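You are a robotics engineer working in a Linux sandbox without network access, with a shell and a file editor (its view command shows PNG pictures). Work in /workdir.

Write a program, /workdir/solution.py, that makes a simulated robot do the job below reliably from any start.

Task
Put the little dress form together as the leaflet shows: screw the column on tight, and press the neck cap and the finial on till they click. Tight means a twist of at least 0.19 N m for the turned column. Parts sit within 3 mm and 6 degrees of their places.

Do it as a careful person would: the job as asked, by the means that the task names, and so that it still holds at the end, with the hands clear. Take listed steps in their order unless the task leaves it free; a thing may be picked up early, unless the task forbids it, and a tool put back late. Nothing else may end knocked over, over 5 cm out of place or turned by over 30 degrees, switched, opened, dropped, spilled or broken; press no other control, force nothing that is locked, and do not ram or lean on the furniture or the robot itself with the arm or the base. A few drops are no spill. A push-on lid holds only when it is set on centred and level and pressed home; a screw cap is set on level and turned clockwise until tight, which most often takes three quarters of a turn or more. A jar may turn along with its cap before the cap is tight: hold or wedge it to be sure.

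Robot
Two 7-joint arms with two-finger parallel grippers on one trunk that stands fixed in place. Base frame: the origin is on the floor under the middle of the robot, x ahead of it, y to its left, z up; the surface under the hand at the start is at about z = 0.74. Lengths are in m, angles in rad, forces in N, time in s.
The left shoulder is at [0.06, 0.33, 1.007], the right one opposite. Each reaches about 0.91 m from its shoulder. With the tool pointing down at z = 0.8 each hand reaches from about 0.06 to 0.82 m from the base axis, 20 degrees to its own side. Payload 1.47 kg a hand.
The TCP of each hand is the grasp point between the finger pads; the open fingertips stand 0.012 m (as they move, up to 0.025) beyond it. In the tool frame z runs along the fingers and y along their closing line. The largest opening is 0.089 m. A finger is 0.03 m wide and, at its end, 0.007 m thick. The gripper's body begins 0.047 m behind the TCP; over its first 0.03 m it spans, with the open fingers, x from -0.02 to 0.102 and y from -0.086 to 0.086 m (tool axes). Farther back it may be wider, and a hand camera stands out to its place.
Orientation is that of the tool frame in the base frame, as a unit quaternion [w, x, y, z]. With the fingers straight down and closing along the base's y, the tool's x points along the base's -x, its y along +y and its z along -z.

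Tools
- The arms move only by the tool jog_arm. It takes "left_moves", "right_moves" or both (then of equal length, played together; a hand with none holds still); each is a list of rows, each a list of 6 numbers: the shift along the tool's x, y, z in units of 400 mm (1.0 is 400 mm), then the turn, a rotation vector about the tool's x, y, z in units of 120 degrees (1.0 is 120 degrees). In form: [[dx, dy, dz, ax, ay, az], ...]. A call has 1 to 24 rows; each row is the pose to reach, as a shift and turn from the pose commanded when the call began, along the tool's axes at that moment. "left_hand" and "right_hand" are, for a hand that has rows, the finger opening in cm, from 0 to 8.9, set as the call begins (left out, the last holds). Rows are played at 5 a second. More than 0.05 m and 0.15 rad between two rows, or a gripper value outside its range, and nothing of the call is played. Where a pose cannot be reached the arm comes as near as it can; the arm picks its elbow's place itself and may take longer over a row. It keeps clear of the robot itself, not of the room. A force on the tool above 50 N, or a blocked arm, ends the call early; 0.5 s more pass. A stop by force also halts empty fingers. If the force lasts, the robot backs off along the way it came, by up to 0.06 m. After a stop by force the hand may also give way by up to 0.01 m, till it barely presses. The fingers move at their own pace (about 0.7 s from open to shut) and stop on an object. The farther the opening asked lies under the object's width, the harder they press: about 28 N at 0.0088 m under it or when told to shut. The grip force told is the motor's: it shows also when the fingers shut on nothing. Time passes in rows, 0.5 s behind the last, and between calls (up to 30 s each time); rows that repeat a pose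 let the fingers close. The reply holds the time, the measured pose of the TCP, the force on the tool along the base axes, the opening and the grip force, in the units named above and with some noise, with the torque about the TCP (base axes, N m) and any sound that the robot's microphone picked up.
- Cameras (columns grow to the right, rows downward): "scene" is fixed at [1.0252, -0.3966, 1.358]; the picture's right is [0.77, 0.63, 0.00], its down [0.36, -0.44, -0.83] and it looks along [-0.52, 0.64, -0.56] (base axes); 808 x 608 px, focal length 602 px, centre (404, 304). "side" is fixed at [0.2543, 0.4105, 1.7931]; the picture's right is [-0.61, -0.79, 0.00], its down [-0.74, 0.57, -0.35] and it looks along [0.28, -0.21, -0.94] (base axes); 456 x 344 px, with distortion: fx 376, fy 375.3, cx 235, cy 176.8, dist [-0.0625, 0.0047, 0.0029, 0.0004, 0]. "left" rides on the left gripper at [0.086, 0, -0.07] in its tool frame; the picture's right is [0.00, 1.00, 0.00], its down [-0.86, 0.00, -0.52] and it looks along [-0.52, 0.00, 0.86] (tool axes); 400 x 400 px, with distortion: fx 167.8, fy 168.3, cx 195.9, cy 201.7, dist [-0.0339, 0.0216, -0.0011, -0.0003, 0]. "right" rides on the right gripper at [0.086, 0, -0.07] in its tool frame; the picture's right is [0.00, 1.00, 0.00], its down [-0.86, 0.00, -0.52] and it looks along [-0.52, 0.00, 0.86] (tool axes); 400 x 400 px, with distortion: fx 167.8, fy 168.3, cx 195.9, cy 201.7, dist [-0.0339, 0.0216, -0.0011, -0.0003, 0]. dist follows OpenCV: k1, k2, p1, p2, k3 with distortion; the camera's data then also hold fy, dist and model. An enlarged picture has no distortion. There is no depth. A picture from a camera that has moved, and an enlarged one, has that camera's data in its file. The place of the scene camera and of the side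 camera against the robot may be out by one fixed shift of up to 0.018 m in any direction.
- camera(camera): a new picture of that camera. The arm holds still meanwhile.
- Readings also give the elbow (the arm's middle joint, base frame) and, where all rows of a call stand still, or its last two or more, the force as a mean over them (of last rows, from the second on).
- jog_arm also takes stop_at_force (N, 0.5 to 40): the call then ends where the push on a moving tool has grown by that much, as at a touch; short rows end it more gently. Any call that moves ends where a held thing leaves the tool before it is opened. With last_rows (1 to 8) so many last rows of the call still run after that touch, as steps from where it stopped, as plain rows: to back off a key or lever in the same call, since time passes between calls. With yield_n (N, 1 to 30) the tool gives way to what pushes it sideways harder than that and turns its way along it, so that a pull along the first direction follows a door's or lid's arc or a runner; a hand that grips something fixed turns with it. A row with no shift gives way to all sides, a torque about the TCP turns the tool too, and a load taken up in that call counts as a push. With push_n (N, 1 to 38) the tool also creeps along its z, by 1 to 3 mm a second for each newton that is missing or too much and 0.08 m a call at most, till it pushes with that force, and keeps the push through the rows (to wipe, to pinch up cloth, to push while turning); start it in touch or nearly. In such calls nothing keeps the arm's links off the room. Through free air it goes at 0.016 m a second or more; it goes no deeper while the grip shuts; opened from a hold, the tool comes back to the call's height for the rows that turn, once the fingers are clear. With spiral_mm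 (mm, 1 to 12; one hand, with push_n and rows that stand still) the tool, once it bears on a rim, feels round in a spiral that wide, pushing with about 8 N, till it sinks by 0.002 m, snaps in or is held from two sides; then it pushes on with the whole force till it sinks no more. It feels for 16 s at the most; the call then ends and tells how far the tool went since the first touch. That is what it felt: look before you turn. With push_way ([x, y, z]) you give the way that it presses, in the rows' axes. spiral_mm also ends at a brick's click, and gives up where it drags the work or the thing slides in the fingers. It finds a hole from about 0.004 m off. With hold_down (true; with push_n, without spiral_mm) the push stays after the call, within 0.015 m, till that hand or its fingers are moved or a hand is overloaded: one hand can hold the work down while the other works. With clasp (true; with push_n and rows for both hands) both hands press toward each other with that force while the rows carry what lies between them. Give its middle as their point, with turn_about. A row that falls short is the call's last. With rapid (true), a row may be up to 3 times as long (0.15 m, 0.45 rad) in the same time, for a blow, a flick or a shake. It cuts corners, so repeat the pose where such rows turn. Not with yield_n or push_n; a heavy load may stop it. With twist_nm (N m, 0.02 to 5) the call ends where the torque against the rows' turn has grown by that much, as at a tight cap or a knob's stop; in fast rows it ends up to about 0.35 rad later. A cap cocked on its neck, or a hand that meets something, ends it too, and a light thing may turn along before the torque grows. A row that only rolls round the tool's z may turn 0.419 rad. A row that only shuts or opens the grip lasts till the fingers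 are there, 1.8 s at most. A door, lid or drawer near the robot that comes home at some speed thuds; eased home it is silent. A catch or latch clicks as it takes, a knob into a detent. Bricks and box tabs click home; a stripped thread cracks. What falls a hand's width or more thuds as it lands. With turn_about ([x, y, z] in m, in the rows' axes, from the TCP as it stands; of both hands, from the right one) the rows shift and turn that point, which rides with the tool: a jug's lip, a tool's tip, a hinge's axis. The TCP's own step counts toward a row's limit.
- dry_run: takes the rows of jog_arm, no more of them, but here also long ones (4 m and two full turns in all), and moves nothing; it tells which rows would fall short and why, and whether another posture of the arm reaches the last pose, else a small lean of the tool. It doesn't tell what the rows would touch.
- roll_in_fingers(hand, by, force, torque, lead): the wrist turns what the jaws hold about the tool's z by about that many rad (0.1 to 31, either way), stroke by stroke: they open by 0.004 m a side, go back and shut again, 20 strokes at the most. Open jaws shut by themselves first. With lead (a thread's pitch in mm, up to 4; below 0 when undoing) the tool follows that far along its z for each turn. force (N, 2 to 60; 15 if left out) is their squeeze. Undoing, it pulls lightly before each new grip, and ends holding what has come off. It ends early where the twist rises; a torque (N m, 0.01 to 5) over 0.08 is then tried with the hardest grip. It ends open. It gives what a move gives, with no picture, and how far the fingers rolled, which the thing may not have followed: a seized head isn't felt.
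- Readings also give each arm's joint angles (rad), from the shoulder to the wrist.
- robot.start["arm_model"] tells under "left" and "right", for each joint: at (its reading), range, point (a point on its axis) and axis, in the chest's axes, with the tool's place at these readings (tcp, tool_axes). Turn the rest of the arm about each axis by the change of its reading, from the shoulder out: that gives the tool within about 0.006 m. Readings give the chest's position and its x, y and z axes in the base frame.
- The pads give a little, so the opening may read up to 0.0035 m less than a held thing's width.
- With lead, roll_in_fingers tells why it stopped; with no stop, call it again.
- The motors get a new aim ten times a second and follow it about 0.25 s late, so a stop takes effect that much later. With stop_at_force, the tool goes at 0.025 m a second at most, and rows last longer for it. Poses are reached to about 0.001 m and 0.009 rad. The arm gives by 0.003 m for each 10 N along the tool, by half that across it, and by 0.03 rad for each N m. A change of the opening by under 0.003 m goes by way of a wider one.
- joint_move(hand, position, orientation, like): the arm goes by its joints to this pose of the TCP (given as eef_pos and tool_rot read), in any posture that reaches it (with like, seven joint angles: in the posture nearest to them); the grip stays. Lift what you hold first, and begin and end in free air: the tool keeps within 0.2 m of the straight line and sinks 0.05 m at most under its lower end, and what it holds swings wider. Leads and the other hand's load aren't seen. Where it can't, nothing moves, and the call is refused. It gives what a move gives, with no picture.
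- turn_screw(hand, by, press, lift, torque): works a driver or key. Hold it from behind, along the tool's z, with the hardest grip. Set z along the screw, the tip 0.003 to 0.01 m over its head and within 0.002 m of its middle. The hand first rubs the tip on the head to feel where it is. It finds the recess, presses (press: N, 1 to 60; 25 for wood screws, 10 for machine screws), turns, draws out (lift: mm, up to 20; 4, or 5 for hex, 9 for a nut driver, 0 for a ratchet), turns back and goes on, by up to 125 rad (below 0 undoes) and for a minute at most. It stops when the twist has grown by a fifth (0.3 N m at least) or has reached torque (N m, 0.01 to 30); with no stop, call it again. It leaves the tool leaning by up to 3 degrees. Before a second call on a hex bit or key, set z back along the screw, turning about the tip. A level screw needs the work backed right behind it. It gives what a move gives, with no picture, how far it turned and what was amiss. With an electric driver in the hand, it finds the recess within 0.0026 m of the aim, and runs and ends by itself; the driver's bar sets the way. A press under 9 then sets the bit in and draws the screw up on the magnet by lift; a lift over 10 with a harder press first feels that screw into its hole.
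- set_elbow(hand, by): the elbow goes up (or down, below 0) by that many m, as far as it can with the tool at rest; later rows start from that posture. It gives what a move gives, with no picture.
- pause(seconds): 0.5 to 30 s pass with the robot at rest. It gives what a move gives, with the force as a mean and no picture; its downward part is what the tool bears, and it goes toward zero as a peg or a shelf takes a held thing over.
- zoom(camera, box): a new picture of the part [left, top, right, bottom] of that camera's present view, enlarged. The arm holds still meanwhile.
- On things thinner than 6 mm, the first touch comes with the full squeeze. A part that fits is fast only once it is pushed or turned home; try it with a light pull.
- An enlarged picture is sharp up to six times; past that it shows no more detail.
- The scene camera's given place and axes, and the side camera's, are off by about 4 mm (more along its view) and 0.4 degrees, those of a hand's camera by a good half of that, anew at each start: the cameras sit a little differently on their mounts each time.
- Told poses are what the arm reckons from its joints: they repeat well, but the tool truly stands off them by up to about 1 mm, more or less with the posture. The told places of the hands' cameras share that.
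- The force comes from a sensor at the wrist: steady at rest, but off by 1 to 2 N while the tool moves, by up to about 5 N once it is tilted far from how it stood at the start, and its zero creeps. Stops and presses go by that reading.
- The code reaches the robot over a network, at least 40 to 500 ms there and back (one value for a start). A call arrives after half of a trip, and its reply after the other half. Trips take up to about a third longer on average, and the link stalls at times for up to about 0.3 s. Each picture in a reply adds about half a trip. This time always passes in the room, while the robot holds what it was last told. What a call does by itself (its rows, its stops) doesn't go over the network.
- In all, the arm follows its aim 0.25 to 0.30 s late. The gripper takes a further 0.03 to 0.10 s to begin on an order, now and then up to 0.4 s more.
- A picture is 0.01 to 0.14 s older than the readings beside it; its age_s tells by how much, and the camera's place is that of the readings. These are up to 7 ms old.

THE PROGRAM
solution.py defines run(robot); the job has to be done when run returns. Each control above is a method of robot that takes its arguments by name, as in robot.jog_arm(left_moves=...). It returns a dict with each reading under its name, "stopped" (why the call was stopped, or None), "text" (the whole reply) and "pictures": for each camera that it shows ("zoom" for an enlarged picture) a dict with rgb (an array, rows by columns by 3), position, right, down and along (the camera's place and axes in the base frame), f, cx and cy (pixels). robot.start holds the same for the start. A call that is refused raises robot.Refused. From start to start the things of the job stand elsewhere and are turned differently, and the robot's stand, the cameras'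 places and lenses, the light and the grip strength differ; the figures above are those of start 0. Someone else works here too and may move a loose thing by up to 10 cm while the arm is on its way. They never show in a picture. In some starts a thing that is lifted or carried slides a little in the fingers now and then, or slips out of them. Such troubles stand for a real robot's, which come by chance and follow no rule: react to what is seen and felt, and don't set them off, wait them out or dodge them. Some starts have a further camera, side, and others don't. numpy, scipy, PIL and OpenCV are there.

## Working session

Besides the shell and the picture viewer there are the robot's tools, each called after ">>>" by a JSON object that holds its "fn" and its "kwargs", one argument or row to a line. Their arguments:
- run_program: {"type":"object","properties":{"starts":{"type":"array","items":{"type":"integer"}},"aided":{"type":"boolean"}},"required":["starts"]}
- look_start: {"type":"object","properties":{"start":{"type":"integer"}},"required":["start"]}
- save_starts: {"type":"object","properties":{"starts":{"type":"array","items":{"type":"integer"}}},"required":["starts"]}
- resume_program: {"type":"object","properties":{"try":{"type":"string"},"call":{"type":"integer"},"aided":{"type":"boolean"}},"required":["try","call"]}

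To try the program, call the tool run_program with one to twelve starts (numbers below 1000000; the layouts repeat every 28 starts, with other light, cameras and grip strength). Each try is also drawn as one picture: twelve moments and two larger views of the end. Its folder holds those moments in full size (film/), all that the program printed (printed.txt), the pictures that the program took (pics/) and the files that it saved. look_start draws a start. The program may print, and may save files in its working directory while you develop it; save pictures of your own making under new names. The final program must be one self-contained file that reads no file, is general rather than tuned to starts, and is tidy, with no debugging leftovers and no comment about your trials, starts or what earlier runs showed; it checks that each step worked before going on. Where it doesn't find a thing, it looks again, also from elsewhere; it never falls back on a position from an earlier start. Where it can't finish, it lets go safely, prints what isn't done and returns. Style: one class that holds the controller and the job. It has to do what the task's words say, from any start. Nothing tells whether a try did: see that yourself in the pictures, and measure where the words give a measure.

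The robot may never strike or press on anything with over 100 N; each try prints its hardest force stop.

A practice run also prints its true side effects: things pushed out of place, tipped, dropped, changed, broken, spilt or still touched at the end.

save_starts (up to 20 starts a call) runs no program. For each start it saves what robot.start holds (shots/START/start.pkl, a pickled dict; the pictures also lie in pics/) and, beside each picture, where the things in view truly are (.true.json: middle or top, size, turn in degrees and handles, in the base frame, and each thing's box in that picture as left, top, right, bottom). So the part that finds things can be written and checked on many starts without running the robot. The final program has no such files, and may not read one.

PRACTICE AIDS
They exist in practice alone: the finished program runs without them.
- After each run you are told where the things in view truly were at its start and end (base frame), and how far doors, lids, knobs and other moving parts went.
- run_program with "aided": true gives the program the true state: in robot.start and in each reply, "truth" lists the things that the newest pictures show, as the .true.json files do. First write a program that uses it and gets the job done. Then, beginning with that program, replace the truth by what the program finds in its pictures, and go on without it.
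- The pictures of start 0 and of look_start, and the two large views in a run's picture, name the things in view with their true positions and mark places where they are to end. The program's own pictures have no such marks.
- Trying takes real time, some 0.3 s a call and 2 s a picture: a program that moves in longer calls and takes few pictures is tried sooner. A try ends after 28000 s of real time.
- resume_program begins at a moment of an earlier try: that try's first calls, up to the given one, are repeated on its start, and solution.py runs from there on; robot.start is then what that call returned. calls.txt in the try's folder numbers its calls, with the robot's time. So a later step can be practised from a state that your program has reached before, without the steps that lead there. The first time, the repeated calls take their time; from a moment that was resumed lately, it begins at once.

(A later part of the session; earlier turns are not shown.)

```bash
cd /workdir; cat src/b_vision.py
```

```text
# ---------------------------------------------------------------- pictures

# Where each material lies in log (red / green, blue / green), reckoned from the mat's own tint.
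TINTS = {
    'mat': [((0, 0), (0.03, 0))],
    'white': [((0.16, 0.13), (0.25, 0.05))],
    'linen': [((0.24, -0.04), (0.33, -0.1))],
    'wood': [((0.39, -0.03), (0.7, -0.4)), ((0.34, -0.16), (0.52, -0.24))],
    'brass': [((0.06, -0.28), (0.25, -1.3)), ((0.17, -0.26), (0.35, -1.3)), ((0.27, -0.28), (0.55, -1.1))],
}

# Parts that may be taken for one another, by the ends of their names.
KINDS = (('torso',), ('foot',), ('column', 'cap'), ('rosette', 'sleeve', 'finial'))

# Sets of places from which the left hand looks over the table: x, y, z, yaw, tilt. The right hand's are their mirror.
SURVEYS = ([(0.52, 0.26, 1.08, 0, 0.17), (0.36, 0.16, 1.06, 0.25, 0.65)],
           [(0.5, 0.08, 1.09, 0, 0.3), (0.55, 0.36, 1.06, -0.5, 0.5), (0.64, 0.2, 1.04, 0, 0.35)])


def tint_of(rgb):
    level = np.log(cv2.GaussianBlur(rgb, (0, 0), 0.8) + 8)
    return level[..., (0, 2)] - level[..., 1:2]


def mat_tint(rgb):
    """The commonest greenish tint of a picture."""
    tint = tint_of(rgb.astype(np.float32)).reshape(-1, 2)
    tint = tint[tint[:, 0] < min(-0.05, np.percentile(tint[:, 0], 10) + 0.08)]
    return np.median(tint, axis=0)


def stitch(tiles):
    """One picture from enlargements that were taken from the same place."""
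    f = tiles[0]['f']
    corners = [(np.array([[0, 0], t['rgb'].shape[1::-1]]) - (t['cx'], t['cy'])) * f / t['f'] for t in tiles]
    low, high = np.min(corners, axis=(0, 1)) + 2, np.max(corners, axis=(0, 1)) - 2
    size = tuple((high - low).astype(int))
    rgb = np.zeros((size[1], size[0], 3), np.uint8)
    for tile, (corner, _) in zip(tiles, corners):
        cv2.warpAffine(tile['rgb'], np.c_[np.eye(2) * f / tile['f'], corner - low], size, rgb,
                       borderMode=cv2.BORDER_TRANSPARENT)
    return dict(tiles[0], rgb=rgb, cx=-low[0], cy=-low[1])


def make_view(picture, mat):
    rgb = picture['rgb'].astype(np.float32)
    tint = tint_of(rgb) - mat
    gaps = {}
    for stuff, stretches in TINTS.items():
        gaps[stuff] = np.inf
        for start, end in np.float32(stretches):
            share = np.clip((tint - start) @ (end - start) / length(end - start) ** 2, 0, 1)
            gaps[stuff] = np.minimum(gaps[stuff], ((tint - start - share[..., None] * (end - start)) ** 2).sum(-1))
    nearest = np.min(list(gaps.values()), axis=0)
    odds = {stuff: np.exp((nearest - gap) / 0.003) for stuff, gap in gaps.items()}
    total = sum(odds.values())
    like = {stuff: odd / total for stuff, odd in odds.items()}
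    smooth = cv2.GaussianBlur(rgb, (0, 0), 0.8)
    grey = smooth.mean(-1)
    light = np.percentile(grey[::4, ::4], 85)
    glare = np.clip((smooth.min(-1) - 195) / 35, 0, 1)
    like['black'] = like['white'] * np.clip(4 - 7 * grey / light, 0, 1)
    like['white'] = np.maximum(like['white'] - like['black'], glare * (1 - like['mat']))
    for stuff, least in (('linen', 0.55), ('brass', 0)):
        like[stuff] = np.maximum(like[stuff], glare * np.clip(3 * cv2.blur(like[stuff], (21, 21)), least, 0.8))
    tones = np.dstack([grey, 2 * (smooth[..., 0] - smooth[..., 1]), smooth[..., 0] + smooth[..., 1] - 2 * smooth[..., 2]])
    return Record(rgb=picture['rgb'], eye=np.array(picture['position']), f=picture['f'],
                  axes=np.c_[picture['right'], picture['down'], picture['along']],
                  middle=np.array([picture['cx'], picture['cy']]), size=np.array(grey.shape[::-1]),
                  like=like, tones=tones / light, hand=[])


def project(view, points):
    local = (points - view.eye) @ view.axes
    return local[..., :2] / np.maximum(local[..., 2:], 1e-3) * view.f + view.middle


def in_picture(view, pixels, margin=2):
    return ((pixels > margin) & (pixels < view.size - 1 - margin)).all(-1)


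def share_in(view, item):
    return in_picture(view, project(view, apply(item.pose, item.points))).mean()


def on_level(view, pixels, height):
    """Where the rays of these pixels meet a level plane."""
    pixels = np.asarray(pixels, float)
    rays = np.concatenate([(pixels - view.middle) / view.f, np.ones_like(pixels[..., :1])], -1) @ view.axes.T
    return view.eye + rays * (height - view.eye[2]) / np.minimum(rays[..., 2:], -1e-3)


def sample(image, pixels):
    return cv2.remap(image, pixels.astype(np.float32), None, cv2.INTER_LINEAR, borderMode=cv2.BORDER_REPLICATE)


def silhouette(polygons, corner, size, scale=1.0):
    mask = np.zeros(tuple(size[::-1]), np.uint8)
    for polygon in polygons:
        fixed = np.clip(np.round((polygon - corner) * scale * 16), -1e6, 1e6).astype(np.int32)
        cv2.fillConvexPoly(mask, cv2.convexHull(fixed), 1, shift=4)
    return mask


def covered(view, things):
    polygons = [project(view, apply(t.pose, p.points)) for t in things for p in t.pieces]
    return silhouette(polygons, 0, view.size)


def hidden(eye, points, things):
    """Which of the points one of the things hides from the eye."""
    blocked = np.zeros(len(points), bool)
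    for item in things:
        back = inverse(item.pose)
        start, rays = apply(back, eye), (points - eye) @ item.pose[:3, :3]
        near = np.flatnonzero(length(np.cross(unit(rays), item.centre - start)) < item.radius)
        for solid in item.pieces if len(near) else ():
            rate = rays[near] @ solid.planes[:, :3].T + 1e-12
            meet = -(solid.planes[:, :3] @ start + solid.planes[:, 3]) / rate
            enter = np.where(rate < 0, meet, 0).max(1)
            blocked[near] |= enter < np.where(rate > 0, meet, 1).min(1)
    return blocked


def edges_of(item, view, others):
    """Points on the outline and rims of a thing that a view should show."""
    corners = [apply(item.pose, p.points) for p in item.pieces]
    pixels = [project(view, c) for c in corners]
    spacing = max(0.6 * MM, item.radius / 40)
    stuffs = [p.stuff for p in item.pieces]
    low = np.maximum(np.vstack(pixels).min(0) - 4, 0)
    size = (np.minimum(np.vstack(pixels).max(0) + 4, view.size) - low).astype(int)
    if size.min() < 4:
        return None
    masks = {stuff: silhouette([p for p, s in zip(pixels, stuffs) if s == stuff], low, size) for stuff in set(stuffs)}
    found = []
    for points, flat, stuff in zip(corners, pixels, stuffs):
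        loop = points[cv2.convexHull(flat.astype(np.float32), returnPoints=False)[:, 0]]
        sides = np.roll(loop, -1, 0) - loop
        spans = length(np.cross(sides, unit(loop - view.eye)))
        ends = np.cumsum(spans)
        at = np.arange(spacing / 2, ends[-1], spacing)
        side = np.searchsorted(ends, at)
        spots = loop[side] + sides[side] * (1 - (ends[side] - at) / spans[side])[:, None]
        out = unit(np.cross(sides[side], spots - view.eye))
        beside = spots + out * (1.8 * length(spots - view.eye) / view.f)[:, None]
        free = sample(masks[stuff], (project(view, beside) - low)[None])[0] == 0
        found.append((spots[free], out[free], stuff, 2 * MM))
    for edge in item.rims:
        every = max(1, round(spacing / length(edge.points[1] - edge.points[0])))
        spots = apply(item.pose, edge.points[::every])
        found.append((spots, unit(np.cross(edge.along[::every] @ item.pose[:3, :3].T, spots - view.eye)), edge.kind, edge.sunk))
    spots, out = (np.vstack([f[k] for f in found]) for k in (0, 1))
    stuff, sunk = (np.concatenate([np.full(len(f[0]), f[k]) for f in found]) for k in (2, 3))
    keep = np.flatnonzero(in_picture(view, project(view, spots)))
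    probes = spots - unit(spots - view.eye) * sunk[:, None] + out * (0.3 * MM * np.isin(stuff, stuffs))[:, None]
    own = keep[stuff[keep] != item.stuff]
    keep = np.setdiff1d(keep, own[hidden(view.eye, probes[own], [item])])
    whole = len(keep)
    screens = [other for other in (*others, *view.hand) if other.name != item.name]
    keep = keep[~hidden(view.eye, probes[keep] + out[keep] * 0.5 * MM, screens)]
    if len(keep) < 8:
        return None
    return Record(spots=spots[keep], out=out[keep], stuff=stuff[keep], spacing=spacing, share=len(keep) / whole)


def find_edges(view, edges, reach):
    """Across each expected edge: where the picture has edges, and how well they suit."""
    pixel = np.median(length(edges.spots - view.eye)) / view.f
    count = int(reach / pixel) + 5
    offsets = np.arange(-count, count + 1) * pixel
    centre = project(view, edges.spots)
    across = project(view, edges.spots + edges.out * pixel) - centre
    lines = centre[:, None] + across[:, None] * np.arange(-count, count + 1)[:, None]
    aside = unit(across[:, None, ::-1] * [1, -1]) * 1.5
    profile = sum(sample(view.tones, lines + k * aside) for k in (-1, 0, 1)) / 3
    slope = length(np.gradient(profile, axis=1))
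    bands = edges.stuff == 'band'
    red = profile[bands, :, 1] - 0.7 * profile[bands, :, 2]
    half = int(0.7 * MM / pixel) + 2
    slope[bands] = 0.5 * np.maximum(red - (np.roll(red, half, 1) + np.roll(red, -half, 1)) / 2, 0)
    before, after = np.roll(slope, 1, 1), np.roll(slope, -1, 1)
    place = offsets + pixel * np.clip((after - before) / (4 * slope - 2 * before - 2 * after + 1e-9), -0.5, 0.5)
    worth = (slope > before) & (slope >= after) & in_picture(view, lines)
    worth = worth * slope ** 2 / (slope ** 2 + 0.03 ** 2)
    worth[:, :4] = worth[:, -4:] = 0
    for stuff in set(edges.stuff):
        rows = edges.stuff == stuff
        if stuff in view.like:
            like = cv2.blur(sample(view.like[stuff], lines[rows]), (3, 1))
            inside, beyond = np.roll(like, 3, 1), np.roll(like, -3, 1)
            worth[rows] *= 0.1 + inside * (0.9 - 0.6 * beyond)
    return place, worth, pixel


def leeway(shift, twist, axes=np.eye(3)):
    """How firmly a pose is known, from its spreads along and about the given axes."""
    both = np.kron(np.eye(2), axes[:3, :3])
    spreads = np.r_[np.broadcast_to(shift, 3) * MM, np.broadcast_to(twist, 3) * DEG]
    return both @ np.diag(spreads ** -2.0) @ both.T


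def fit(item, pose, views, firmness, others=(), reach=4 * MM, slack=0.25 * MM, pivot=None):
    """Move a model from a first guess till its edges lie on those in the views."""
    pivot = item.centre if pivot is None else pivot
    moved = np.zeros(6)
    for span in (reach, max(reach / 2.5, 2 * slack), 2 * slack):
        centre, rows = apply(pose, pivot), []
        for view in views:
            edges = edges_of(posed(item, pose), view, others)
            if edges:
                place, worth, pixel = find_edges(view, edges, 1.5 * span)
                lever = np.c_[edges.out, np.cross(edges.spots - centre, edges.out)]
                rows.append((lever, place, worth, np.hypot(slack, 0.6 * pixel), edges))
        if not rows:
            return Record(pose=pose, score=0.0, merit=0.0, seen=0.0)
        step = np.zeros(6)
        for width in span * np.array([0.7, 0.6, 0.5, 0.4, 0.3]):
            matrix, pull, support = firmness.copy(), -firmness @ moved, []
            for lever, place, worth, noise, edges in rows:
                weights = worth * np.exp(-0.5 * ((place - (lever @ step)[:, None]) / max(width, 1.5 * noise)) ** 2)
                best = np.arange(len(place)), weights.argmax(1)
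                support.append(weights[best])
                weighed = lever.T * weights[best] * min(1, edges.spacing / (8 * MM)) / noise ** 2
                matrix, pull = matrix + weighed @ lever, pull + weighed @ place[best]
            step = np.linalg.solve(matrix, pull)
        pose, moved = shifted(turned(pose, step[3:], centre), step[:3]), moved + step
        support, outline = np.concatenate(support), np.concatenate([row[4].stuff == item.stuff for row in rows])
        result = Record(pose=pose, score=support.mean(), merit=support.sum() / (0.4 + 0.6 * outline).sum(),
                        seen=max(row[4].share for row in rows))
    return result


def match(item, poses, view, others, radius):
    """Slide each pose, on its level, to where its silhouette best covers the thing's material."""
    centre = apply(poses[0], item.centre)
    pixel = length(centre - view.eye) / view.f
    scale = min(1.0, pixel / max(0.7 * MM, item.radius / 40))
    half = (1.25 * (radius + item.radius) + 6 * MM) / pixel
    corner, size = project(view, centre) - half, np.full(2, int(2 * half * scale))
    window = np.c_[np.eye(2), -corner] * scale
    clear = cv2.warpAffine(1 - covered(view, [*others, *view.hand]), window, tuple(size)).astype(np.float32)
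    like = cv2.warpAffine(view.like[item.stuff], window, tuple(size)) * clear
    reach, found = max(1, int(radius / pixel * scale)), []
    for pose in poses:
        mask = silhouette([project(view, apply(pose, p.points)) for p in item.pieces], corner, size, scale)
        mask = mask[reach:-reach, reach:-reach].astype(np.float32)
        border = cv2.dilate(mask, np.ones((9, 9))) - mask
        x, y = cv2.minMaxLoc(cv2.matchTemplate(like - 0.4 * clear, mask - 0.2 * border, cv2.TM_CCORR))[3]
        under = np.s_[y:y + len(mask), x:x + len(mask)]
        whole = (mask * (0.2 + 0.8 * clear[under]) + border * like[under]).sum() + 1
        middle = apply(pose, item.centre)
        there = on_level(view, project(view, middle) + (np.array([x, y]) - reach) / scale, middle[2])
        found.append(Record(pose=shifted(pose, there - middle), overlap=(mask * like[under]).sum() / whole))
    return sorted(found, key=lambda f: -f.overlap)


def blobs(view, stuff, others, table):
    """Patches of one material on the table that the known things do not explain: middle and area of each."""
    known = cv2.dilate(covered(view, [*others, *view.hand]), np.ones((7, 7)))
    spots = on_level(view, np.dstack(np.meshgrid(*map(np.arange, view.size))), TABLE)[..., :2]
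    within = ((spots > table[0]) & (spots < table[1])).all(-1)
    mask = np.uint8((cv2.blur(view.like[stuff], (3, 3)) > 0.45) & (known == 0) & within)
    _, _, facts, middles = cv2.connectedComponentsWithStats(cv2.morphologyEx(mask, cv2.MORPH_CLOSE, np.ones((5, 5))))
    return [(middle, fact[cv2.CC_STAT_AREA]) for middle, fact in zip(middles[1:], facts[1:])]


# The table's top as a grid of cells, for a map of where the mat shows.
CELL = 4 * MM
CELLS = np.dstack([*np.mgrid[0.2:1.2:CELL, -0.9:0.9:CELL], np.full((250, 450), TABLE)])


def mat_map(views):
    shown = np.zeros(CELLS.shape[:2], np.float32)
    for view in views:
        pixels = project(view, CELLS)
        usable = in_picture(view, pixels) & (pixels[..., 1] < view.middle[1] + 0.3 * view.f)
        shown = np.maximum(shown, sample(view.like['mat'], pixels) * usable)
    return shown


def extent_of(views):
    """The lowest and highest x and y at which the mat shows."""
    shown = cv2.morphologyEx(np.uint8(mat_map(views) > 0.6), cv2.MORPH_OPEN, np.ones((9, 9)))
    return np.percentile(CELLS[shown > 0][:, :2], (0.2, 99.8), axis=0)


def find_patch(mat, low, high, yaws, open_behind=False):
    """The pose at which a rectangle best covers a gap in the mat's map, with mat round it."""
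    count = int((length(np.maximum(abs(low), abs(high))) + 0.02) / CELL)
    grid = np.dstack(np.mgrid[-count:count + 1, -count:count + 1]) * CELL
    best = Record(score=-1)
    for yaw in yaws:
        local = grid @ turn(Z * yaw)[:2, :2]
        out = np.maximum(low - local, local - high).max(-1)
        inner, border = out < 0, (out > 0) & (out < 0.016) & ~(open_behind & (local[..., 1] > high[1]))
        _, score, _, at = cv2.minMaxLoc(cv2.matchTemplate(mat, np.float32(border / border.sum() - inner / inner.sum()),
                                                          cv2.TM_CCORR))
        if score > best.score:
            best = Record(score=score, pose=frame(CELLS[at[1] + count, at[0] + count], turn(Z * yaw)))
    return best


def apart(item, first, second):
    """The angle between two attitudes of a part, leaving aside turns that do not show."""
    if item.ways is None:
        along = first[:3, 2] @ second[:3, 2]
        return np.arccos(np.clip(abs(along) if item.either_end else along, -1, 1))
    twins = (np.eye(3), np.diag([-1, -1, 1]))[:1 if item.stuff == 'linen' else 2]
    return min(length(turn_of(first[:3, :3] @ twin @ second[:3, :3].T)) for twin in twins)


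def lean_of(pose):
    return np.arccos(np.clip(pose[2, 2], -1, 1))


def middle_of(item):
    return apply(item.pose, item.centre)


def cell_of(points):
    return tuple(np.moveaxis(np.clip(np.round((points - CELLS[0, 0])[..., :2] / CELL), 0, np.subtract(CELLS.shape[:2], 1)), -1, 0)
                 .astype(int))


# ---------------------------------------------------------------- arms

SIDES = {'left': 1, 'right': -1}
REACH = 0.632        # from shoulder to wrist
ELBOW = 0.11         # how far the arm stands out round its elbow
LIFT = 25 * MM       # how far a part is lifted before it is carried
HOVER = 12 * MM      # how far over its mouth a part is lined up
STANDOFF = 40 * MM   # how far back the hand waits before it goes round a part
SLACK = 14 * MM      # how much wider than a part the fingers open
AMPLE = 30 * MM      # room beyond which more is of no use
TIGHT = 0.23         # the twist aimed at for the column, in N m


def aimed(place, yaw, lean=(0, 0)):
    """A tool pose: fingers down and camera toward yaw, then leant about a level axis."""
    return frame(place, turn((*lean[:2], 0)) @ turn(Z * yaw) @ np.diag([1, -1, -1]))


def yaw_of(tools):
    x, z = tools[..., :3, 0], tools[..., :3, 2]
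    return heading(x + z * x[..., 2:] / np.maximum(1 - z[..., 2:], 1e-6))


def backed(tool, by):
    return shifted(tool, -by * tool[:3, 2])


def wrist_of(tools, shoulder):
    place, z = tools[..., :3, 3], tools[..., :3, 2]
    out = (place - shoulder) * (1, 1, 0)
    return place - 0.247 * z - 0.076 * unit(out - z * (out * z).sum(-1, keepdims=True))


def elbow_of(wrist, shoulder):
    """Where the elbow is when it stands as high as it can."""
    span, line = length(wrist - shoulder)[..., None], unit(wrist - shoulder)
    along = np.clip((span ** 2 + 0.298 ** 2 - 0.351 ** 2) / (2 * span), -0.298, 0.298)
    return shoulder + along * line + np.sqrt(0.298 ** 2 - along ** 2) * unit(Z - line * line[..., 2:])


def reckon(arm, angles):
    """Where an arm's model puts the tool at these joint angles."""
    pose = frame()
    for angle, at, point, axis in zip(angles, arm['at'], arm['point'], arm['axis']):
        pose = pose @ turned(frame(), np.multiply(axis, angle - at), np.array(point))
    return pose @ frame(arm['tcp'], np.transpose(arm['tool_axes']))


def plain_posture(arm, tool, near):
    """The joint angles for a tool pose at which the upper arm is not rolled, and so the elbow is up."""
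    def miss(angles):
        change = inverse(tool) @ reckon(arm, angles)
        return np.r_[change[:3, 3], 0.3 * turn_of(change), angles[2]]

    facing = heading(tool[:3, 3] - arm['point'][0]) * arm['axis'][0][2]
    return least_squares(miss, np.r_[facing, 0, 0, near[3:]]).x


def off_line(points, start, end):
    share = np.clip((points - start) @ (end - start) / length(end - start) ** 2, 0, 1)
    return length(points - start - share[..., None] * (end - start))


def strain(tools, shoulder, leave=0):
    """How awkward tool poses are for the arm; without end beyond its limits, which a leave of 1 draws wider."""
    tilt = np.arccos(np.clip(-tools[..., 2, 2], -1, 1))
    roll = abs(wrap(yaw_of(tools) - heading(tools[..., :3, 3] - shoulder)))
    stretch = length(wrist_of(tools, shoulder) - shoulder)
    camera_low = np.maximum(-tools[..., 2, 0], 0)
    cost = 0.6 * tilt + 1.2 * tilt ** 2 + 2 * camera_low ** 2 + 0.06 * roll ** 2 + ramp(stretch, REACH - 0.03, REACH) * 0.4
    within = (stretch < REACH + 6 * MM * leave) & (stretch > 0.2) & (tilt < (61 + 7 * leave) * DEG)
    return np.where(within & (roll < 2.7 - 0.5 * tilt + 0.15 * leave), cost, np.inf)


def between(start, goal, step):
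    """Tool poses from one stance to another; a stance is place, lean and yaw."""
    change = goal - start
    count = int(max(length(change[:3]) / step, (length(change[3:5]) + abs(change[5])) / 0.135)) + 1
    return [aimed(stance[:3], stance[5], stance[3:5]) for stance in np.linspace(start, goal, count + 1)[1:]]


def crowding(room, leave=0):
    """What it costs to work with so little room."""
    return np.where(room < (3 - 4 * leave) * MM, np.inf, np.maximum(1.5 - room / (10 * MM), 0) ** 2)


def distance_to(model, poses, points):
    """How near a model comes to the points in any of these poses."""
    least = AMPLE
    for back in inverse(np.array(poses)):
        local = apply(back, points)
        local = local[((local > model.low - least) & (local < model.high + least)).all(1)]
        least = outside(model, local).min(initial=least)
        if least <= 0:
            break
    return least


def cloud_of(things):
    return np.vstack([np.empty((0, 3)), *(apply(item.pose, item.cloud) for item in things)])


# The frame in which a foot that lies on its side is gripped, and its grips there.
SIDEWAYS = frame(13 * MM * Z, turn(X * np.pi / 2))
SIDE_GRIPS = [grip(-8, 8, out) for out in (-32, 32)]


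def holds_on(item, pitch, sideways):
    """Tool poses in a grip's frame, closing along its y at this pitch, and what each costs for its small grip."""
    if (pitch, sideways) not in item.holds:
        grips, cloud = (SIDE_GRIPS, apply(inverse(SIDEWAYS), item.cloud)) if sideways else (item.grips, item.cloud)
        axes, tip, tools, costs = turn(Y * pitch) @ np.diag([-1, 1, -1]), finger_reach(item.width), [], []
        for line, aside, depth in product(grips, (0, -5, 5, -10, 10), (-4, -1, 1, 2.5, 4, 6, 8, 11, 15, 20)):
            middle = line.mean(0)
            tool = frame(middle - axes @ (aside * MM, 0, tip - depth * MM), axes)
            x, _, z = ((line - tool[:3, 3]) @ axes).T
            inside = np.minimum(14.8 * MM - abs(x), tip - 1.1 * MM - z)
            pad = ramp(inside, 0, 1.5 * MM).mean() * length(line[-1] - line[0])
            if pad > 3 * MM and distance_to(make_hand(item.width + 5 * MM), [tool], cloud) > 1.2 * MM:
                lever = abs(middle[0]) / 0.1 + 0.3 * (middle[0] * axes[0, 0] > 0)
                tools.append(tool)
                costs.append(8 * MM / pad + abs(aside) / 25 + abs(depth) / 80 + lever)
        item.holds[pitch, sideways] = np.reshape(tools, (-1, 4, 4)), np.array(costs)
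    return item.holds[pitch, sideways]


def is_foot(item):
    return item.name.endswith('foot')


def grasps_on(item, cants):
    """All grasps from above: tool pose, hold, cost, and a number for the tool's attitude.

    Cant is a tilt across the pads that the part gives way to.
    """
    poses = [item.pose, item.pose @ turned(frame(), X * np.pi, item.centre)][:1 + item.either_end]
    spins = (0, np.pi) if is_foot(item) else heading(item.pose[2]) + np.arange(24) * 15 * DEG
    found = [(np.empty((0, 4, 4)), np.empty((0, 4, 4)), [], [])]
    for pose, spin, sideways in product(poses, spins, range(1 + is_foot(item))):
        base = spun(pose @ SIDEWAYS if sideways else pose, spin)
        own = frame() if item.ways is None else inverse(pose) @ base
        for pitch, cant in product(np.arange(-180, 180, 7.5) * DEG, cants):
            if base[2, :3] @ (np.sin(pitch) * np.cos(cant), -np.sin(cant), np.cos(pitch) * np.cos(cant)) > 0.48:
                holds, costs = holds_on(item, pitch, sideways)
                axis = base[:3, :3] @ (np.cos(pitch), 0, -np.sin(pitch))
                tools = turned(base, axis * cant, apply(pose, item.grips[0].mean(0) * Z)) @ holds
                costs = costs + 3 * abs(cant) + 2 * tools[:, 2, 1] ** 2
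                found.append((tools, inverse(own @ holds), costs, np.full(len(costs), len(found))))
    return map(np.concatenate, zip(*found))


def cheapest(grasps):
    return min(filter(None, grasps), key=lambda grasp: grasp.cost, default=None)
```

```bash
cd /workdir; cat src/c_moving.py src/d_planning.py
```

```text
# ---------------------------------------------------------------- the job

class Setback(Exception):
    """A step did not go as it should."""


class DressFormJob:

    def __init__(self, robot):
        start = robot.start
        self.robot, self.readings, self.heard = robot, dict(start), ''
        self.shoulders = {hand: np.add(start['chest position'], start['arm_model'][hand]['point'][0]) for hand in SIDES}
        self.arms, self.cameras = start['arm_model'], {}
        for hand in SIDES:
            picture = start['pictures'][hand]
            pose = frame(picture['position'], np.c_[picture['right'], picture['down'], picture['along']])
            self.cameras[hand] = Record(lens=picture, mount=inverse(self.tool(hand)) @ pose, mat=mat_tint(picture['rgb']))
        self.table = extent_of([make_view(camera.lens, camera.mat) for camera in self.cameras.values()])
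        self.parts, self.boards, self.leaflet = make_parts(), make_boards(), make_leaflet()
        self.cross = make_cross(*self.parts[:2])
        self.hand = 'left'    # the hand at work
        self.held = None      # the part in that hand
        self.hold = None      # that part's pose in the tool frame
        self.site = None      # where the studded foot is to stand
        self.placed = 0       # how many parts are together
        self.tight = False    # whether the column has been screwed tight
        self.reserved = []    # room that nothing is to be set down in
        self.cluttered = []   # places where a part could not be set down
        self.missing = []     # parts to be looked for before the work goes on
        self.refusals = []    # grasps that came to nothing

    # ------------------------------------------------------------ readings and moves

    def call(self, name, **arguments):
        try:
            reply = getattr(self.robot, name)(**arguments)
        except self.robot.Refused as refusal:
            raise Setback(f'{name} was refused: {refusal}') from None
        self.readings.update(reply)
        self.heard += ''.join(line for line in reply['text'].splitlines() if 'heard' in line)
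        return reply

    def read(self, name, hand=None):
        return np.array(self.readings[f'{hand or self.hand}_{name}'])

    def tool(self, hand=None):
        axes = Rotation.from_quat(np.roll(self.read('tool_rot', hand), -1)).as_matrix()
        return frame(self.read('eef_pos', hand), axes)

    def opening(self):
        return round(float(self.read('grip_width')), 4)

    def other_hand(self):
        return next(hand for hand in SIDES if hand != self.hand)

    def stance(self, tool=None):
        """Place, lean and yaw of a pose, or of the hand as it is; the yaw is counted as the wrist has to roll."""
        wound = 0 if tool is not None else self.read('joint angles')[6] * SIDES[self.hand]
        tool = self.tool() if tool is None else tool
        middle = heading(tool[:3, 3] - self.shoulders[self.hand]) + wound
        return np.r_[tool[:3, 3], swing(-Z, tool[:3, 2])[:2], middle + wrap(yaw_of(tool) - middle)]

    def send(self, steps, width=None, **options):
        """One call that takes the hand by these shifts and turns; tells why it stopped, if it did."""
        options[self.hand + '_moves'] = (np.array(steps) / np.repeat((0.4, 120 * DEG), 3)).tolist()
        if width is not None:
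            options[self.hand + '_hand'] = float(np.clip(width * 100, 0, 8.9))
        stopped = self.call('jog_arm', **options)['stopped']
        self.mind_load()
        return stopped

    def mind_load(self):
        if self.held:
            self.held.pose = self.tool() @ self.hold
            if self.opening() < 0.4 * self.held.width:
                lost, self.held = self.held, None
                self.lose(lost)
                raise Setback(f'the {lost.name} slipped out of the fingers')

    def jog(self, poses, width=None, **options):
        return self.send([np.r_[step[:3, 3], turn_of(step)] for step in inverse(self.tool()) @ np.array(poses)], width, **options)

    def roll(self, by, step=0.4, **options):
        """Roll the tool about its own z; seen from behind, above zero is clockwise."""
        return self.send([(0, 0, 0, 0, 0, angle) for angle in np.linspace(0, by, int(abs(by) / step) + 2)[1:]], **options)

    def play(self, poses, width=None):
        """Go through poses in free air, in one call, and come to rest."""
        stopped = self.jog(poses + poses[-1:] * 2, width)
        miss = inverse(self.tool()) @ poses[-1]
        if stopped or length(miss[:3, 3]) > 10 * MM or length(turn_of(miss)) > 0.06:
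            raise Setback(f'the {self.hand} hand did not get there: {stopped or "out of reach"}')

    def plain_way(self, goal):
        """The plain posture for a pose, and the tool's poses as the joints go there from where they are."""
        arm, angles = self.arms[self.hand], self.read('joint angles')
        chest = self.tool() @ inverse(reckon(arm, angles))
        posture = plain_posture(arm, inverse(chest) @ goal, angles)
        return posture, [chest @ reckon(arm, step) for step in np.linspace(angles, posture, 7)]

    def go_by_joints(self, goal, posture):
        self.call('joint_move', hand=self.hand, position=goal[:3, 3].tolist(), like=posture.tolist(),
                  orientation=np.roll(Rotation.from_matrix(goal[:3, :3]).as_quat(), 1).tolist())
        self.mind_load()

    def mind_elbow(self):
        """Bring the elbow back up if it has swung aside and there is room for that; tells its room from the walls."""
        if abs(self.read('joint angles')[2]) > 0.25:
            posture, way = self.plain_way(self.tool())
            if self.room(self.hand, way, self.opening(), self.obstacles(), self.hold if self.held else None) > 15 * MM:
                self.go_by_joints(self.tool(), posture)
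        return self.from_sides(self.read('elbow')) - ELBOW

    def sweep(self, poses, width=None):
        """Go a long way, in stretches so short that the elbow cannot stray into a wall."""
        while poses:
            stretch = min(1.5 * self.mind_elbow(), 0.35)
            wrists = wrist_of(np.array([self.tool(), *poses]), self.shoulders[self.hand])
            count = np.clip(np.searchsorted(length(np.diff(wrists, axis=0)).cumsum(), stretch), 2, 20)
            self.play(poses[:count], width)
            poses, width = poses[count:], None

    def line(self, goal, step):
        start, end = self.stance(), self.stance(goal)
        end[5] = start[5] + wrap(end[5] - start[5])
        return between(start, end, step)

    def move(self, goal, step=0.025):
        """A short, straight move."""
        poses = self.line(goal, step)
        for first in range(0, len(poses), 20):
            self.play(poses[first:first + 20])

    def move_exactly(self, goal):
        for _ in range(3):
            self.move(goal)
            miss = inverse(self.tool()) @ goal
            if length(miss[:3, 3]) < 0.4 * MM and length(turn_of(miss)) < 0.005:
                break

    def feel(self, goal, force, step=2.5 * MM):
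        """Creep straight toward a pose; tells whether something stopped the hand on the way."""
        poses = self.line(goal, step)
        return any(self.jog(poses[first:first + 24], stop_at_force=force) for first in range(0, len(poses), 24))

    def set_fingers(self, width):
        self.send([np.zeros(6)], width)

    def travel(self, goal, width=None):
        """Go to a pose by a way that is clear; a held part may have slid, so it comes down the last of it by feel."""
        legs = self.route(goal, max(width or 0, self.opening()))
        for leg in legs:
            gently = self.held and leg is legs[-1] and self.tool()[2, 3] > goal[2, 3] + 8 * MM
            self.sweep(leg[:-1] if gently else leg, width)
            width = None
            if gently and self.feel(goal, 6, step=5 * MM):
                self.move(shifted(self.tool(), Z * 8 * MM))
        if width:
            self.set_fingers(width)

    def rest_of(self, hand):
        return aimed((0.34, 0.31 * SIDES[hand], 1.13), 0)

    def resting(self, hand):
        return length((self.tool(hand) - self.rest_of(hand))[:3, 3]) < 0.02

    def park(self):
        self.travel(self.rest_of(self.hand))

    def use(self, hand):
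        """Set this hand to work, with the other one out of the way."""
        if hand != self.hand:
            self.park()
            self.hand = hand

    @contextmanager
    def other_hand_at_work(self):
        """The hand at work stays as it is, with what it holds, while the other one does something."""
        held, self.held, self.hand = self.held, None, self.other_hand()
        try:
            yield
        finally:
            self.held, self.hand = held, self.other_hand()

    def other_arm(self):
        """The other arm as things to keep clear of."""
        hand = self.other_hand()
        tool, width = self.tool(hand), max(round(float(self.read('grip_width', hand)), 2), 0.01)
        return make_arm(tool, width, wrist_of(tool, self.shoulders[hand]), self.read('elbow', hand))

    # ------------------------------------------------------------ room, routes and grasps

    def from_sides(self, points):
        """How far points keep from the table's ends, where a wall may stand."""
        return np.minimum(points[..., 1] - self.table[0, 1], self.table[1, 1] - points[..., 1])

    def headroom(self, hand, tools, corners):
        """For each pose, the room that the arm and the tool's corners have from the walls and over the table.

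        The mat and the boards are known more exactly than other things, so room over them counts threefold.
        """
        tools, shoulder = np.array(tools), self.shoulders[hand]
        points, wrist = corners @ tools[:, :3, :3].transpose(0, 2, 1) + tools[:, None, :3, 3], wrist_of(tools, shoulder)
        return np.min([3 * (points[..., 2] - self.floor(points, 4 * MM)).min(1), wrist[:, 2] - TABLE - 0.08,
                       self.from_sides(points).min(1), self.from_sides(wrist) - 0.07,
                       self.from_sides(elbow_of(wrist, shoulder)) - ELBOW], axis=0)

    def room(self, hand, tools, width, points, hold=None):
        """The least room that an arm, and the held part at this hold, has in any of these poses; things count by their points."""
        model, shoulder = make_hand(round(width, 3)), self.shoulders[hand]
        load = [] if hold is None else [apply(hold, self.held.points)]
        least = self.headroom(hand, tools, np.vstack([model.points, *load])).min()
        if least > 0:
            wrists = wrist_of(np.array(tools), shoulder)
            tall = points[points[:, 2] > wrists[:, 2].min() - 0.1]
            least = min(least, distance_to(model, tools, points),
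                        *(off_line(tall, *ends).min(initial=1) - 0.07 for ends in zip(wrists, elbow_of(wrists, shoulder))))
        return min(least, distance_to(self.held, np.array(tools) @ hold, points)) if load and least > 0 else least

    def drawn_in(self, stance):
        """A stance, drawn toward the shoulder as far as it takes to be in reach."""
        shoulder, stance = self.shoulders[self.hand], stance.copy()
        for _ in range(40):
            if length(wrist_of(aimed(stance[:3], stance[5], stance[3:5]), shoulder) - shoulder) < REACH + 4 * MM:
                break
            stance[:2] -= 5 * MM * unit(stance[:2] - shoulder[:2])
        return stance

    def route(self, goal, width):
        """Legs that lead up, across and down to a pose, by the least way round that leaves room."""
        start, end = self.stance(), self.stance(goal)
        points, hold = self.obstacles(), self.hold if self.held else None
        at_ends = min(self.room(self.hand, [tool], width, points, hold) for tool in (self.tool(), goal))
        aside, level, best = np.r_[unit(np.cross(end[:3] - start[:3], Z)), 0, 0, 0], max(start[2], end[2]), None
        rises = np.r_[0:max(1.14 - level, 0.05):0.02, -0.04:-abs(start[2] - end[2]):-0.04]
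        for rise, detour in sorted(product(rises, (0, 0.08, -0.08, 0.16, -0.16)), key=lambda way: abs(way[0]) + abs(way[1])):
            tops = [np.r_[stance[:2], level + rise, stance[3:]] for stance in (start, end)]
            tops[1:1] = [(tops[0] + tops[1]) / 2 + aside * detour] if detour else []
            corners = [start, *map(self.drawn_in, tops), end]
            legs = [between(a, b, 0.02) for a, b in zip(corners, corners[1:])]
            spare = self.room(self.hand, legs[0][-1:] + sum(legs[1:-1], []), width, points, hold) - 20 * MM
            if best is None or spare > best[0]:
                spare = min(spare, self.room(self.hand, legs[0] + legs[-1], width, points, hold) - min(at_ends - MM, 5 * MM))
                best = max(best or (-1,), (spare, corners), key=lambda way: way[0])
            if best[0] >= 0:
                break
        if best[0] < -14 * MM:
            raise Setback(f'the {self.hand} hand has no clear way')
        return [between(a, b, 0.04) for a, b in zip(best[1], best[1][1:]) if length(b - a) > MM]

    def viewpoint(self, point, like, distance):
        """A tool pose, as like the given one as may be, from which the camera looks down on a point."""
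        stance, mount, shoulder = self.stance(like), self.cameras[self.hand].mount, self.shoulders[self.hand]
        out, options = unit((point - shoulder) * (1, 1, 0)), []
        for spin, share, back, side, far in product((0, 0.7, -0.7, 1.5, -1.5), (1, 0.5, 0), (0, 0.3, 0.6, -0.3),
                                                    (0, 0.3, -0.3), (1, 1.3, 1.7, 2.3)):
            axes = aimed(point, stance[5] + spin, stance[3:5] * share)[:3, :3]
            ray = unit(back * out + side * np.cross(Z, out) - Z)
            tool = frame(point - ray * distance * far - axes @ mount[:3, 3], axes)
            x, y, z = ray @ axes
            if -0.12 < -x / z < 0.65 and abs(y / z) < 0.5 and np.isfinite(strain(tool, shoulder)):
                options.append((0.5 * abs(spin) + 0.3 * (1 - share) + 1.5 * np.hypot(back, side) + far, tool))
        points, hold = self.obstacles(), self.hold if self.held else None
        marks, best = point + 6 * MM * np.array([X, -X, Y, -Y]) + Z * 2 * MM, (np.inf, None)
        for cost, tool in sorted(options, key=lambda option: option[0]):
            if cost >= best[0]:
                break
            load = [posed(self.held, tool @ hold)] if self.held else []
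            cost += hidden((tool @ mount)[:3, 3], marks, self.known() + load).sum()
            if cost < best[0] and self.room(self.hand, [tool], self.opening(), points, hold) > 18 * MM:
                best = cost, tool
        if best[1] is None:
            raise Setback(f'the {self.hand} hand has nowhere to look from')
        return best[1]

    def placing_strain(self, hand, holds, aim, leave=0):
        """What it costs an arm to bring a part in these holds to each of an aim's poses, were nothing in the way."""
        tools = aim.poses @ inverse(holds)[..., None, :, :]
        return aim.costs + np.maximum(*(strain(frame(Z * up) @ tools, self.shoulders[hand], leave) for up in (0, aim.rise)))

    def placing(self, hand, item, hold, aim, leave=0):
        """The cheapest of an aim's poses for a part in this hold: cost and pose."""
        tools, costs, best = aim.poses @ inverse(hold), self.placing_strain(hand, hold, aim, leave), (np.inf, None)
        for k in np.argsort(costs):
            if costs[k] + 0.1 >= best[0]:
                break
            ways = [([shifted(tools[k], Z * up) for up in (0, aim.rise / 2, aim.rise)], item.width + 4 * MM),
                    ([backed(tools[k], by) for by in (0, STANDOFF / 2, STANDOFF)], item.width + SLACK)]
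            room = AMPLE
            for way, width in ways:
                if costs[k] + crowding(room, leave) < best[0]:
                    room = min(room, self.room(hand, way, width, aim.around), 3 * distance_to(make_hand(width), way, aim.stand))
            best = min(best, (costs[k] + crowding(room, leave), aim.poses[k]), key=lambda option: option[0])
        return best

    def grasp(self, item, aim, cants=(0,), hands=tuple(SIDES), things=None):
        """The best grasp by which a part can be taken to an aim, or with no aim be held where it is; None if there is none.

        It keeps clear of the given things, or else of all that are known. Grasps are tried in the order of the least
        that they may cost, which rises as their neighbours turn out crowded.
        """
        tools, holds, costs, attitudes = grasps_on(item, cants)
        _, firsts, kinds = np.unique(holds.reshape(-1, 16).round(4) + 0.0, axis=0, return_index=True, return_inverse=True)
        around, own, lift = cloud_of(things or self.known(item)), cloud_of([item]), Z * (LIFT if aim else 0)
        corners = np.vstack([make_hand(item.width + extra).points for extra in (0, SLACK)])
        corners = corners[ConvexHull(corners).vertices]
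        best, kinds = Record(cost=np.inf), kinds.ravel()
        for hand in sorted(hands, key=lambda hand: length(self.shoulders[hand] - item.pose[:3, 3])) if len(tools) else ():
            cost = costs + np.maximum(*(strain(frame(up) @ tools, self.shoulders[hand]) for up in (0 * lift, 2 * lift)))
            cost += 0.25 * (hand != self.hand)
            for _, tool in filter(lambda refusal: refusal[0] == hand, self.refusals):
                cost += 1.5 * (length(tools[:, :3, 3] - tool[:3, 3]) < 0.03) * (abs(tools - tool).max((1, 2)) < 0.45)
            onward = self.placing_strain(hand, holds[firsts], aim).min(1) if aim else np.zeros(len(firsts))
            ceiling, sure = np.zeros(len(tools)), np.full(len(firsts), not aim)
            usable = np.isfinite(cost + onward[kinds])
            ceiling[usable] = self.headroom(hand, tools[usable], corners) if usable.any() else []
            for _ in range(1200):
                least = cost + onward[kinds] + crowding(ceiling)
                k = least.argmin()
                if least[k] + 0.12 >= best.cost:
                    break
                way = [backed(tools[k], by) for by in (0, STANDOFF / 2, STANDOFF)]
                room = self.room(hand, [tools[k], shifted(tools[k], lift)], item.width, around)
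                room = min(room, self.room(hand, way, item.width + SLACK, around)) if room > 3 * MM else room
                alike = np.flatnonzero(attitudes == attitudes[k])
                ceiling[alike] = np.minimum(ceiling[alike], room + 2 * length(tools[alike, :3, 3] - tools[k, :3, 3]))
                room = min(room, 4 * distance_to(make_hand(item.width + SLACK), way, own)) if room > 3 * MM else room
                if not sure[kinds[k]] and cost[k] + onward[kinds[k]] + crowding(room) < best.cost:
                    onward[kinds[k]], sure[kinds[k]] = self.placing(hand, item, holds[k], aim)[0], True
                total, cost[k] = cost[k] + onward[kinds[k]] + crowding(room), np.inf
                if total < best.cost:
                    best = Record(cost=total, item=item, aim=aim, hand=hand, tool=tools[k], hold=holds[k])
        return best if np.isfinite(best.cost) else None

    # ------------------------------------------------------------ where parts are to go

    def aim(self, kind, item, poses, rise, costs=0.0):
        """Poses at which a part may be put from so far above, with what stands round them."""
        stand = self.parts[:self.placed] if kind == 'seat' else []
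        return Record(kind=kind, poses=np.array(poses), costs=np.zeros(len(poses)) + costs, rise=rise,
                      stand=cloud_of(stand), around=cloud_of(self.known(item, *stand)))

    def seat_of(self, item, yaw):
        if item.guide is None:
            return frame(self.site[:3, 3], turn(Z * yaw))
        guide = self.parts[item.guide]
        return frame(apply(guide.pose, Z * guide.high[2]) + Z * (item.seat - guide.seat - guide.high[2]), turn(Z * yaw))

    def sits(self, item):
        """Whether the next part is on the stand, at its place or waiting there to be fastened."""
        if item.guide is None or item is not self.parts[self.placed]:
            return False
        yaw = heading(item.pose[:3, 0])
        off = (item.pose - self.seat_of(item, yaw))[:3, 3]
        askew = 0 if item.ways is None else abs(wrap(yaw - heading(self.parts[0].pose[:3, 0]) - item.ways)).min()
        return length(off[:2]) < 3 * MM and -4 * MM < off[2] < (6 if item.joint else 2.6) * MM and \
            max(askew, lean_of(item.pose)) < 4 * DEG

    def aim_at_seat(self, item):
        along = heading((self.parts[0].pose if self.placed else self.site)[:3, 0])
        yaws = np.arange(24) * 15 * DEG if item.ways is None else along + item.ways
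        return self.aim('seat', item, [self.seat_of(item, yaw) for yaw in yaws], item.mouth - item.seat + HOVER + 10 * MM)

    def space(self, things, edges=True):
        """For each cell of the table, how far it is from these things and from the table's edges."""
        free = np.uint8(((CELLS[..., :2] > self.table[0]) & (CELLS[..., :2] < self.table[1])).all(-1) | (not edges))
        for item in things:
            cv2.fillConvexPoly(free, cv2.convexHull(np.int32(np.c_[cell_of(apply(item.pose, item.points))[::-1]])), 0)
        return cv2.distanceTransform(free, cv2.DIST_L2, 5) * CELL

    def trouble(self, item, places, sites):
        """How awkward it is to bring a part from places to a stand at sites, and how much nearer it is than is good."""
        height = TABLE + item.mouth + item.high[2] + 0.29 - self.shoulders['left'][2]
        limit, fetches, brings = 0.076 + np.sqrt(REACH ** 2 - height ** 2), [], []
        for shoulder in self.shoulders.values():
            to_part, to_site = (places - shoulder)[..., :2], (sites - shoulder)[..., :2]
            behind = ramp(length(to_part) - length(to_site), -0.1, 0)
            in_line = ramp(abs(np.sin(heading(to_part) - heading(to_site))) * length(to_site), 0.15, 0.11)
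            fetches.append(1.5 * ramp(length(to_part), 0.64, 0.8) + 9 * ramp(length(to_part), 0.82, 0.88) +
                           4 * behind * in_line * (item.joint == 'snap'))
            brings.append(np.maximum(length(to_site) - limit + 0.03, 0) ** 2 / 0.05 ** 2)
        direct = np.minimum(*(fetch + bring for fetch, bring in zip(fetches, brings)))
        keep = 0.135 if item.stuff == 'linen' else 0.1 if item.joint == 'snap' else 0.06
        return np.minimum(direct, np.minimum(*fetches) + np.minimum(*brings) + 2.5), keep - length((places - sites)[..., :2])

    def lane_widths(self, sites, ways):
        """For each site, the most room to either side that a hand has as it reaches for a foot; the feet point these ways."""
        posts = [posed(post, board.pose) for board in self.boards for post in board.pieces[1:]]
        space = self.space([item for item in (*self.parts[4:], *posts, self.leaflet) if item.pose is not None], edges=False)
        outward = np.stack([np.cos(ways), np.sin(ways), 0 * ways], -1)
        widths = np.min([space[cell_of(sites[:, None] + outward * out)] for out in (0.12, 0.16, 0.2, 0.24)], axis=0)
        wrists = sites[:, None] + outward * 0.27
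        usable = [(length(wrists - self.shoulders[hand]) < 0.62) & (outward[..., 1] * side > 0.3) for hand, side in SIDES.items()]
        return (widths * np.any(usable, axis=0)).max(1)

    def choose_site(self):
        """Where the stand is best built, and which parts are in the way there."""
        foot, spots = self.parts[0], CELLS[::2, ::2].reshape(-1, 3)
        spots = spots[(spots[:, 0] > self.table[0, 0]) & (spots[:, 0] < 0.75) & (abs(spots[:, 1]) < 0.3)]
        sites = np.array([(*spot, yaw) for spot, yaw in product(spots, np.arange(12) * 15 * DEG)] +
                         [(*foot.pose[:2, 3], TABLE, heading(foot.pose[:3, 0]))])
        ways = sites[:, 3:] + np.arange(4) * np.pi / 2
        arms = np.stack([np.cos(ways), np.sin(ways), 0 * ways], -1)[:, :, None] * np.linspace(0.01, 0.07, 6)[:, None]
        under = cell_of(sites[:, None, :3] + arms.reshape(len(sites), -1, 3))
        fixed = [item for item in (*self.boards, self.leaflet, *self.cluttered) if item.pose is not None]
        clear = self.space(fixed)[under].min(1) - 9 * MM
        cost, blocked = 50 * (clear < 7 * MM) + ramp(clear, 25 * MM, 7 * MM), []
        cost[-1] += 50 * (lean_of(foot.pose) > 1.5 * DEG) - 1.5
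        cost += self.trouble(foot, middle_of(foot), sites[:, :3])[0]
        cost += 4 * sum(ramp(length((sites[:, :3] - shoulder)[:, :2]), 0.74, 0.82) for shoulder in self.shoulders.values())
        cost += 2 * ramp(self.lane_widths(sites[:, :3], ways), 70 * MM, 40 * MM)
        loose = [item for item in self.parts[1:] if item.pose is not None]
        for item in loose:
            trouble, too_near = self.trouble(item, middle_of(item), sites[:, :3])
            too_near = np.maximum(too_near, 22 * MM - self.space([item])[under].min(1))
            cost += trouble + ramp(too_near, -25 * MM, 0) + (too_near > 0) * (2.5 if item.joint == 'snap' else 1.5)
            blocked.append(too_near > 0)
        best = cost.argmin()
        self.site = frame(sites[best, :3], turn(Z * sites[best, 3]))
        return [item for item, near in zip(loose, blocked) if near[best]]

    def aim_aside(self, item, attitudes=None):
        """Free places on the mat, upright or in these attitudes, from which a part can well be taken to the stand."""
        stand = [posed(foot, spun(self.site, foot.ways[0])) for foot in self.parts[:2]]
        others = self.known(item)
        own = item.radius if attitudes else length(item.points[:, :2]).max()
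        clear = self.space(others + self.reserved + self.cluttered + [foot for foot in stand if foot.name != item.name]) - own
        trouble, too_near = self.trouble(item, CELLS, self.site[:3, 3])
        tall = self.space([other for other in others if apply(other.pose, other.points)[:, 2].max() > TABLE + 0.08])
        cost = trouble + 9 * ramp(clear, 20 * MM, 8 * MM) + 2 * ramp(clear, 60 * MM, 15 * MM) + 2 * length(CELLS - middle_of(item))
        cost += 2 * ramp(too_near, -40 * MM, 0) + 9 * (too_near > 0) + 1.5 * ramp(tall, 0.12, 0.05)
        reaches = [ramp(length((CELLS - shoulder)[..., :2]), 0.62, 0.8) for shoulder in self.shoulders.values()]
        cost += 0.6 * sum(reaches) + 99 * (clear < 8 * MM)
        poses, costs = [], []
        for reach in reaches * 3:
            cell = np.unravel_index((cost + 12 * reach ** 2).argmin(), cost.shape)
            for yaw, axes in product(np.arange(12) * 30 * DEG, attitudes or [np.eye(3)]):
                poses.append(self.settled(item, turn(Z * yaw) @ axes, CELLS[cell]))
                costs.append(cost[cell])
            cost[length(CELLS - CELLS[cell]) < 0.08] = np.inf
        return self.aim('mat', item, poses, LIFT, costs)

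    def aim_in_air(self, foot, hand):
        """Poses, half way through a quarter turn about its length, in which this hand can hold out a foot to the other."""
        points, poses, costs = cloud_of(self.known(foot)), [], []
        rolls = (135, -135) if lean_of(foot.pose) > 135 * DEG else (45, -45)
        for x, y, yaw, roll in product((0.48, 0.55, 0.62), (-0.1, 0, 0.1), (0, 20, -20, 180, 160, 200), rolls):
            axes = turn(Z * yaw * DEG) @ turn(X * roll * DEG)
            if axes @ foot.pose[2, :3] @ unit(Z + Y * SIDES[hand]) > 0.85:
                height = points[length(points[:, :2] - (x, y)) < 0.2, 2].max(initial=TABLE) + 0.06
                poses.append(frame((x, y, height), axes))
                costs.append(8 * (height - TABLE) + 3 * abs(y) + 4 * abs(x - 0.5) + 2 * ramp(x - self.table[0, 0], 0.12, 0.05))
        return self.aim('air', foot, poses, 0, costs) if poses else None
```

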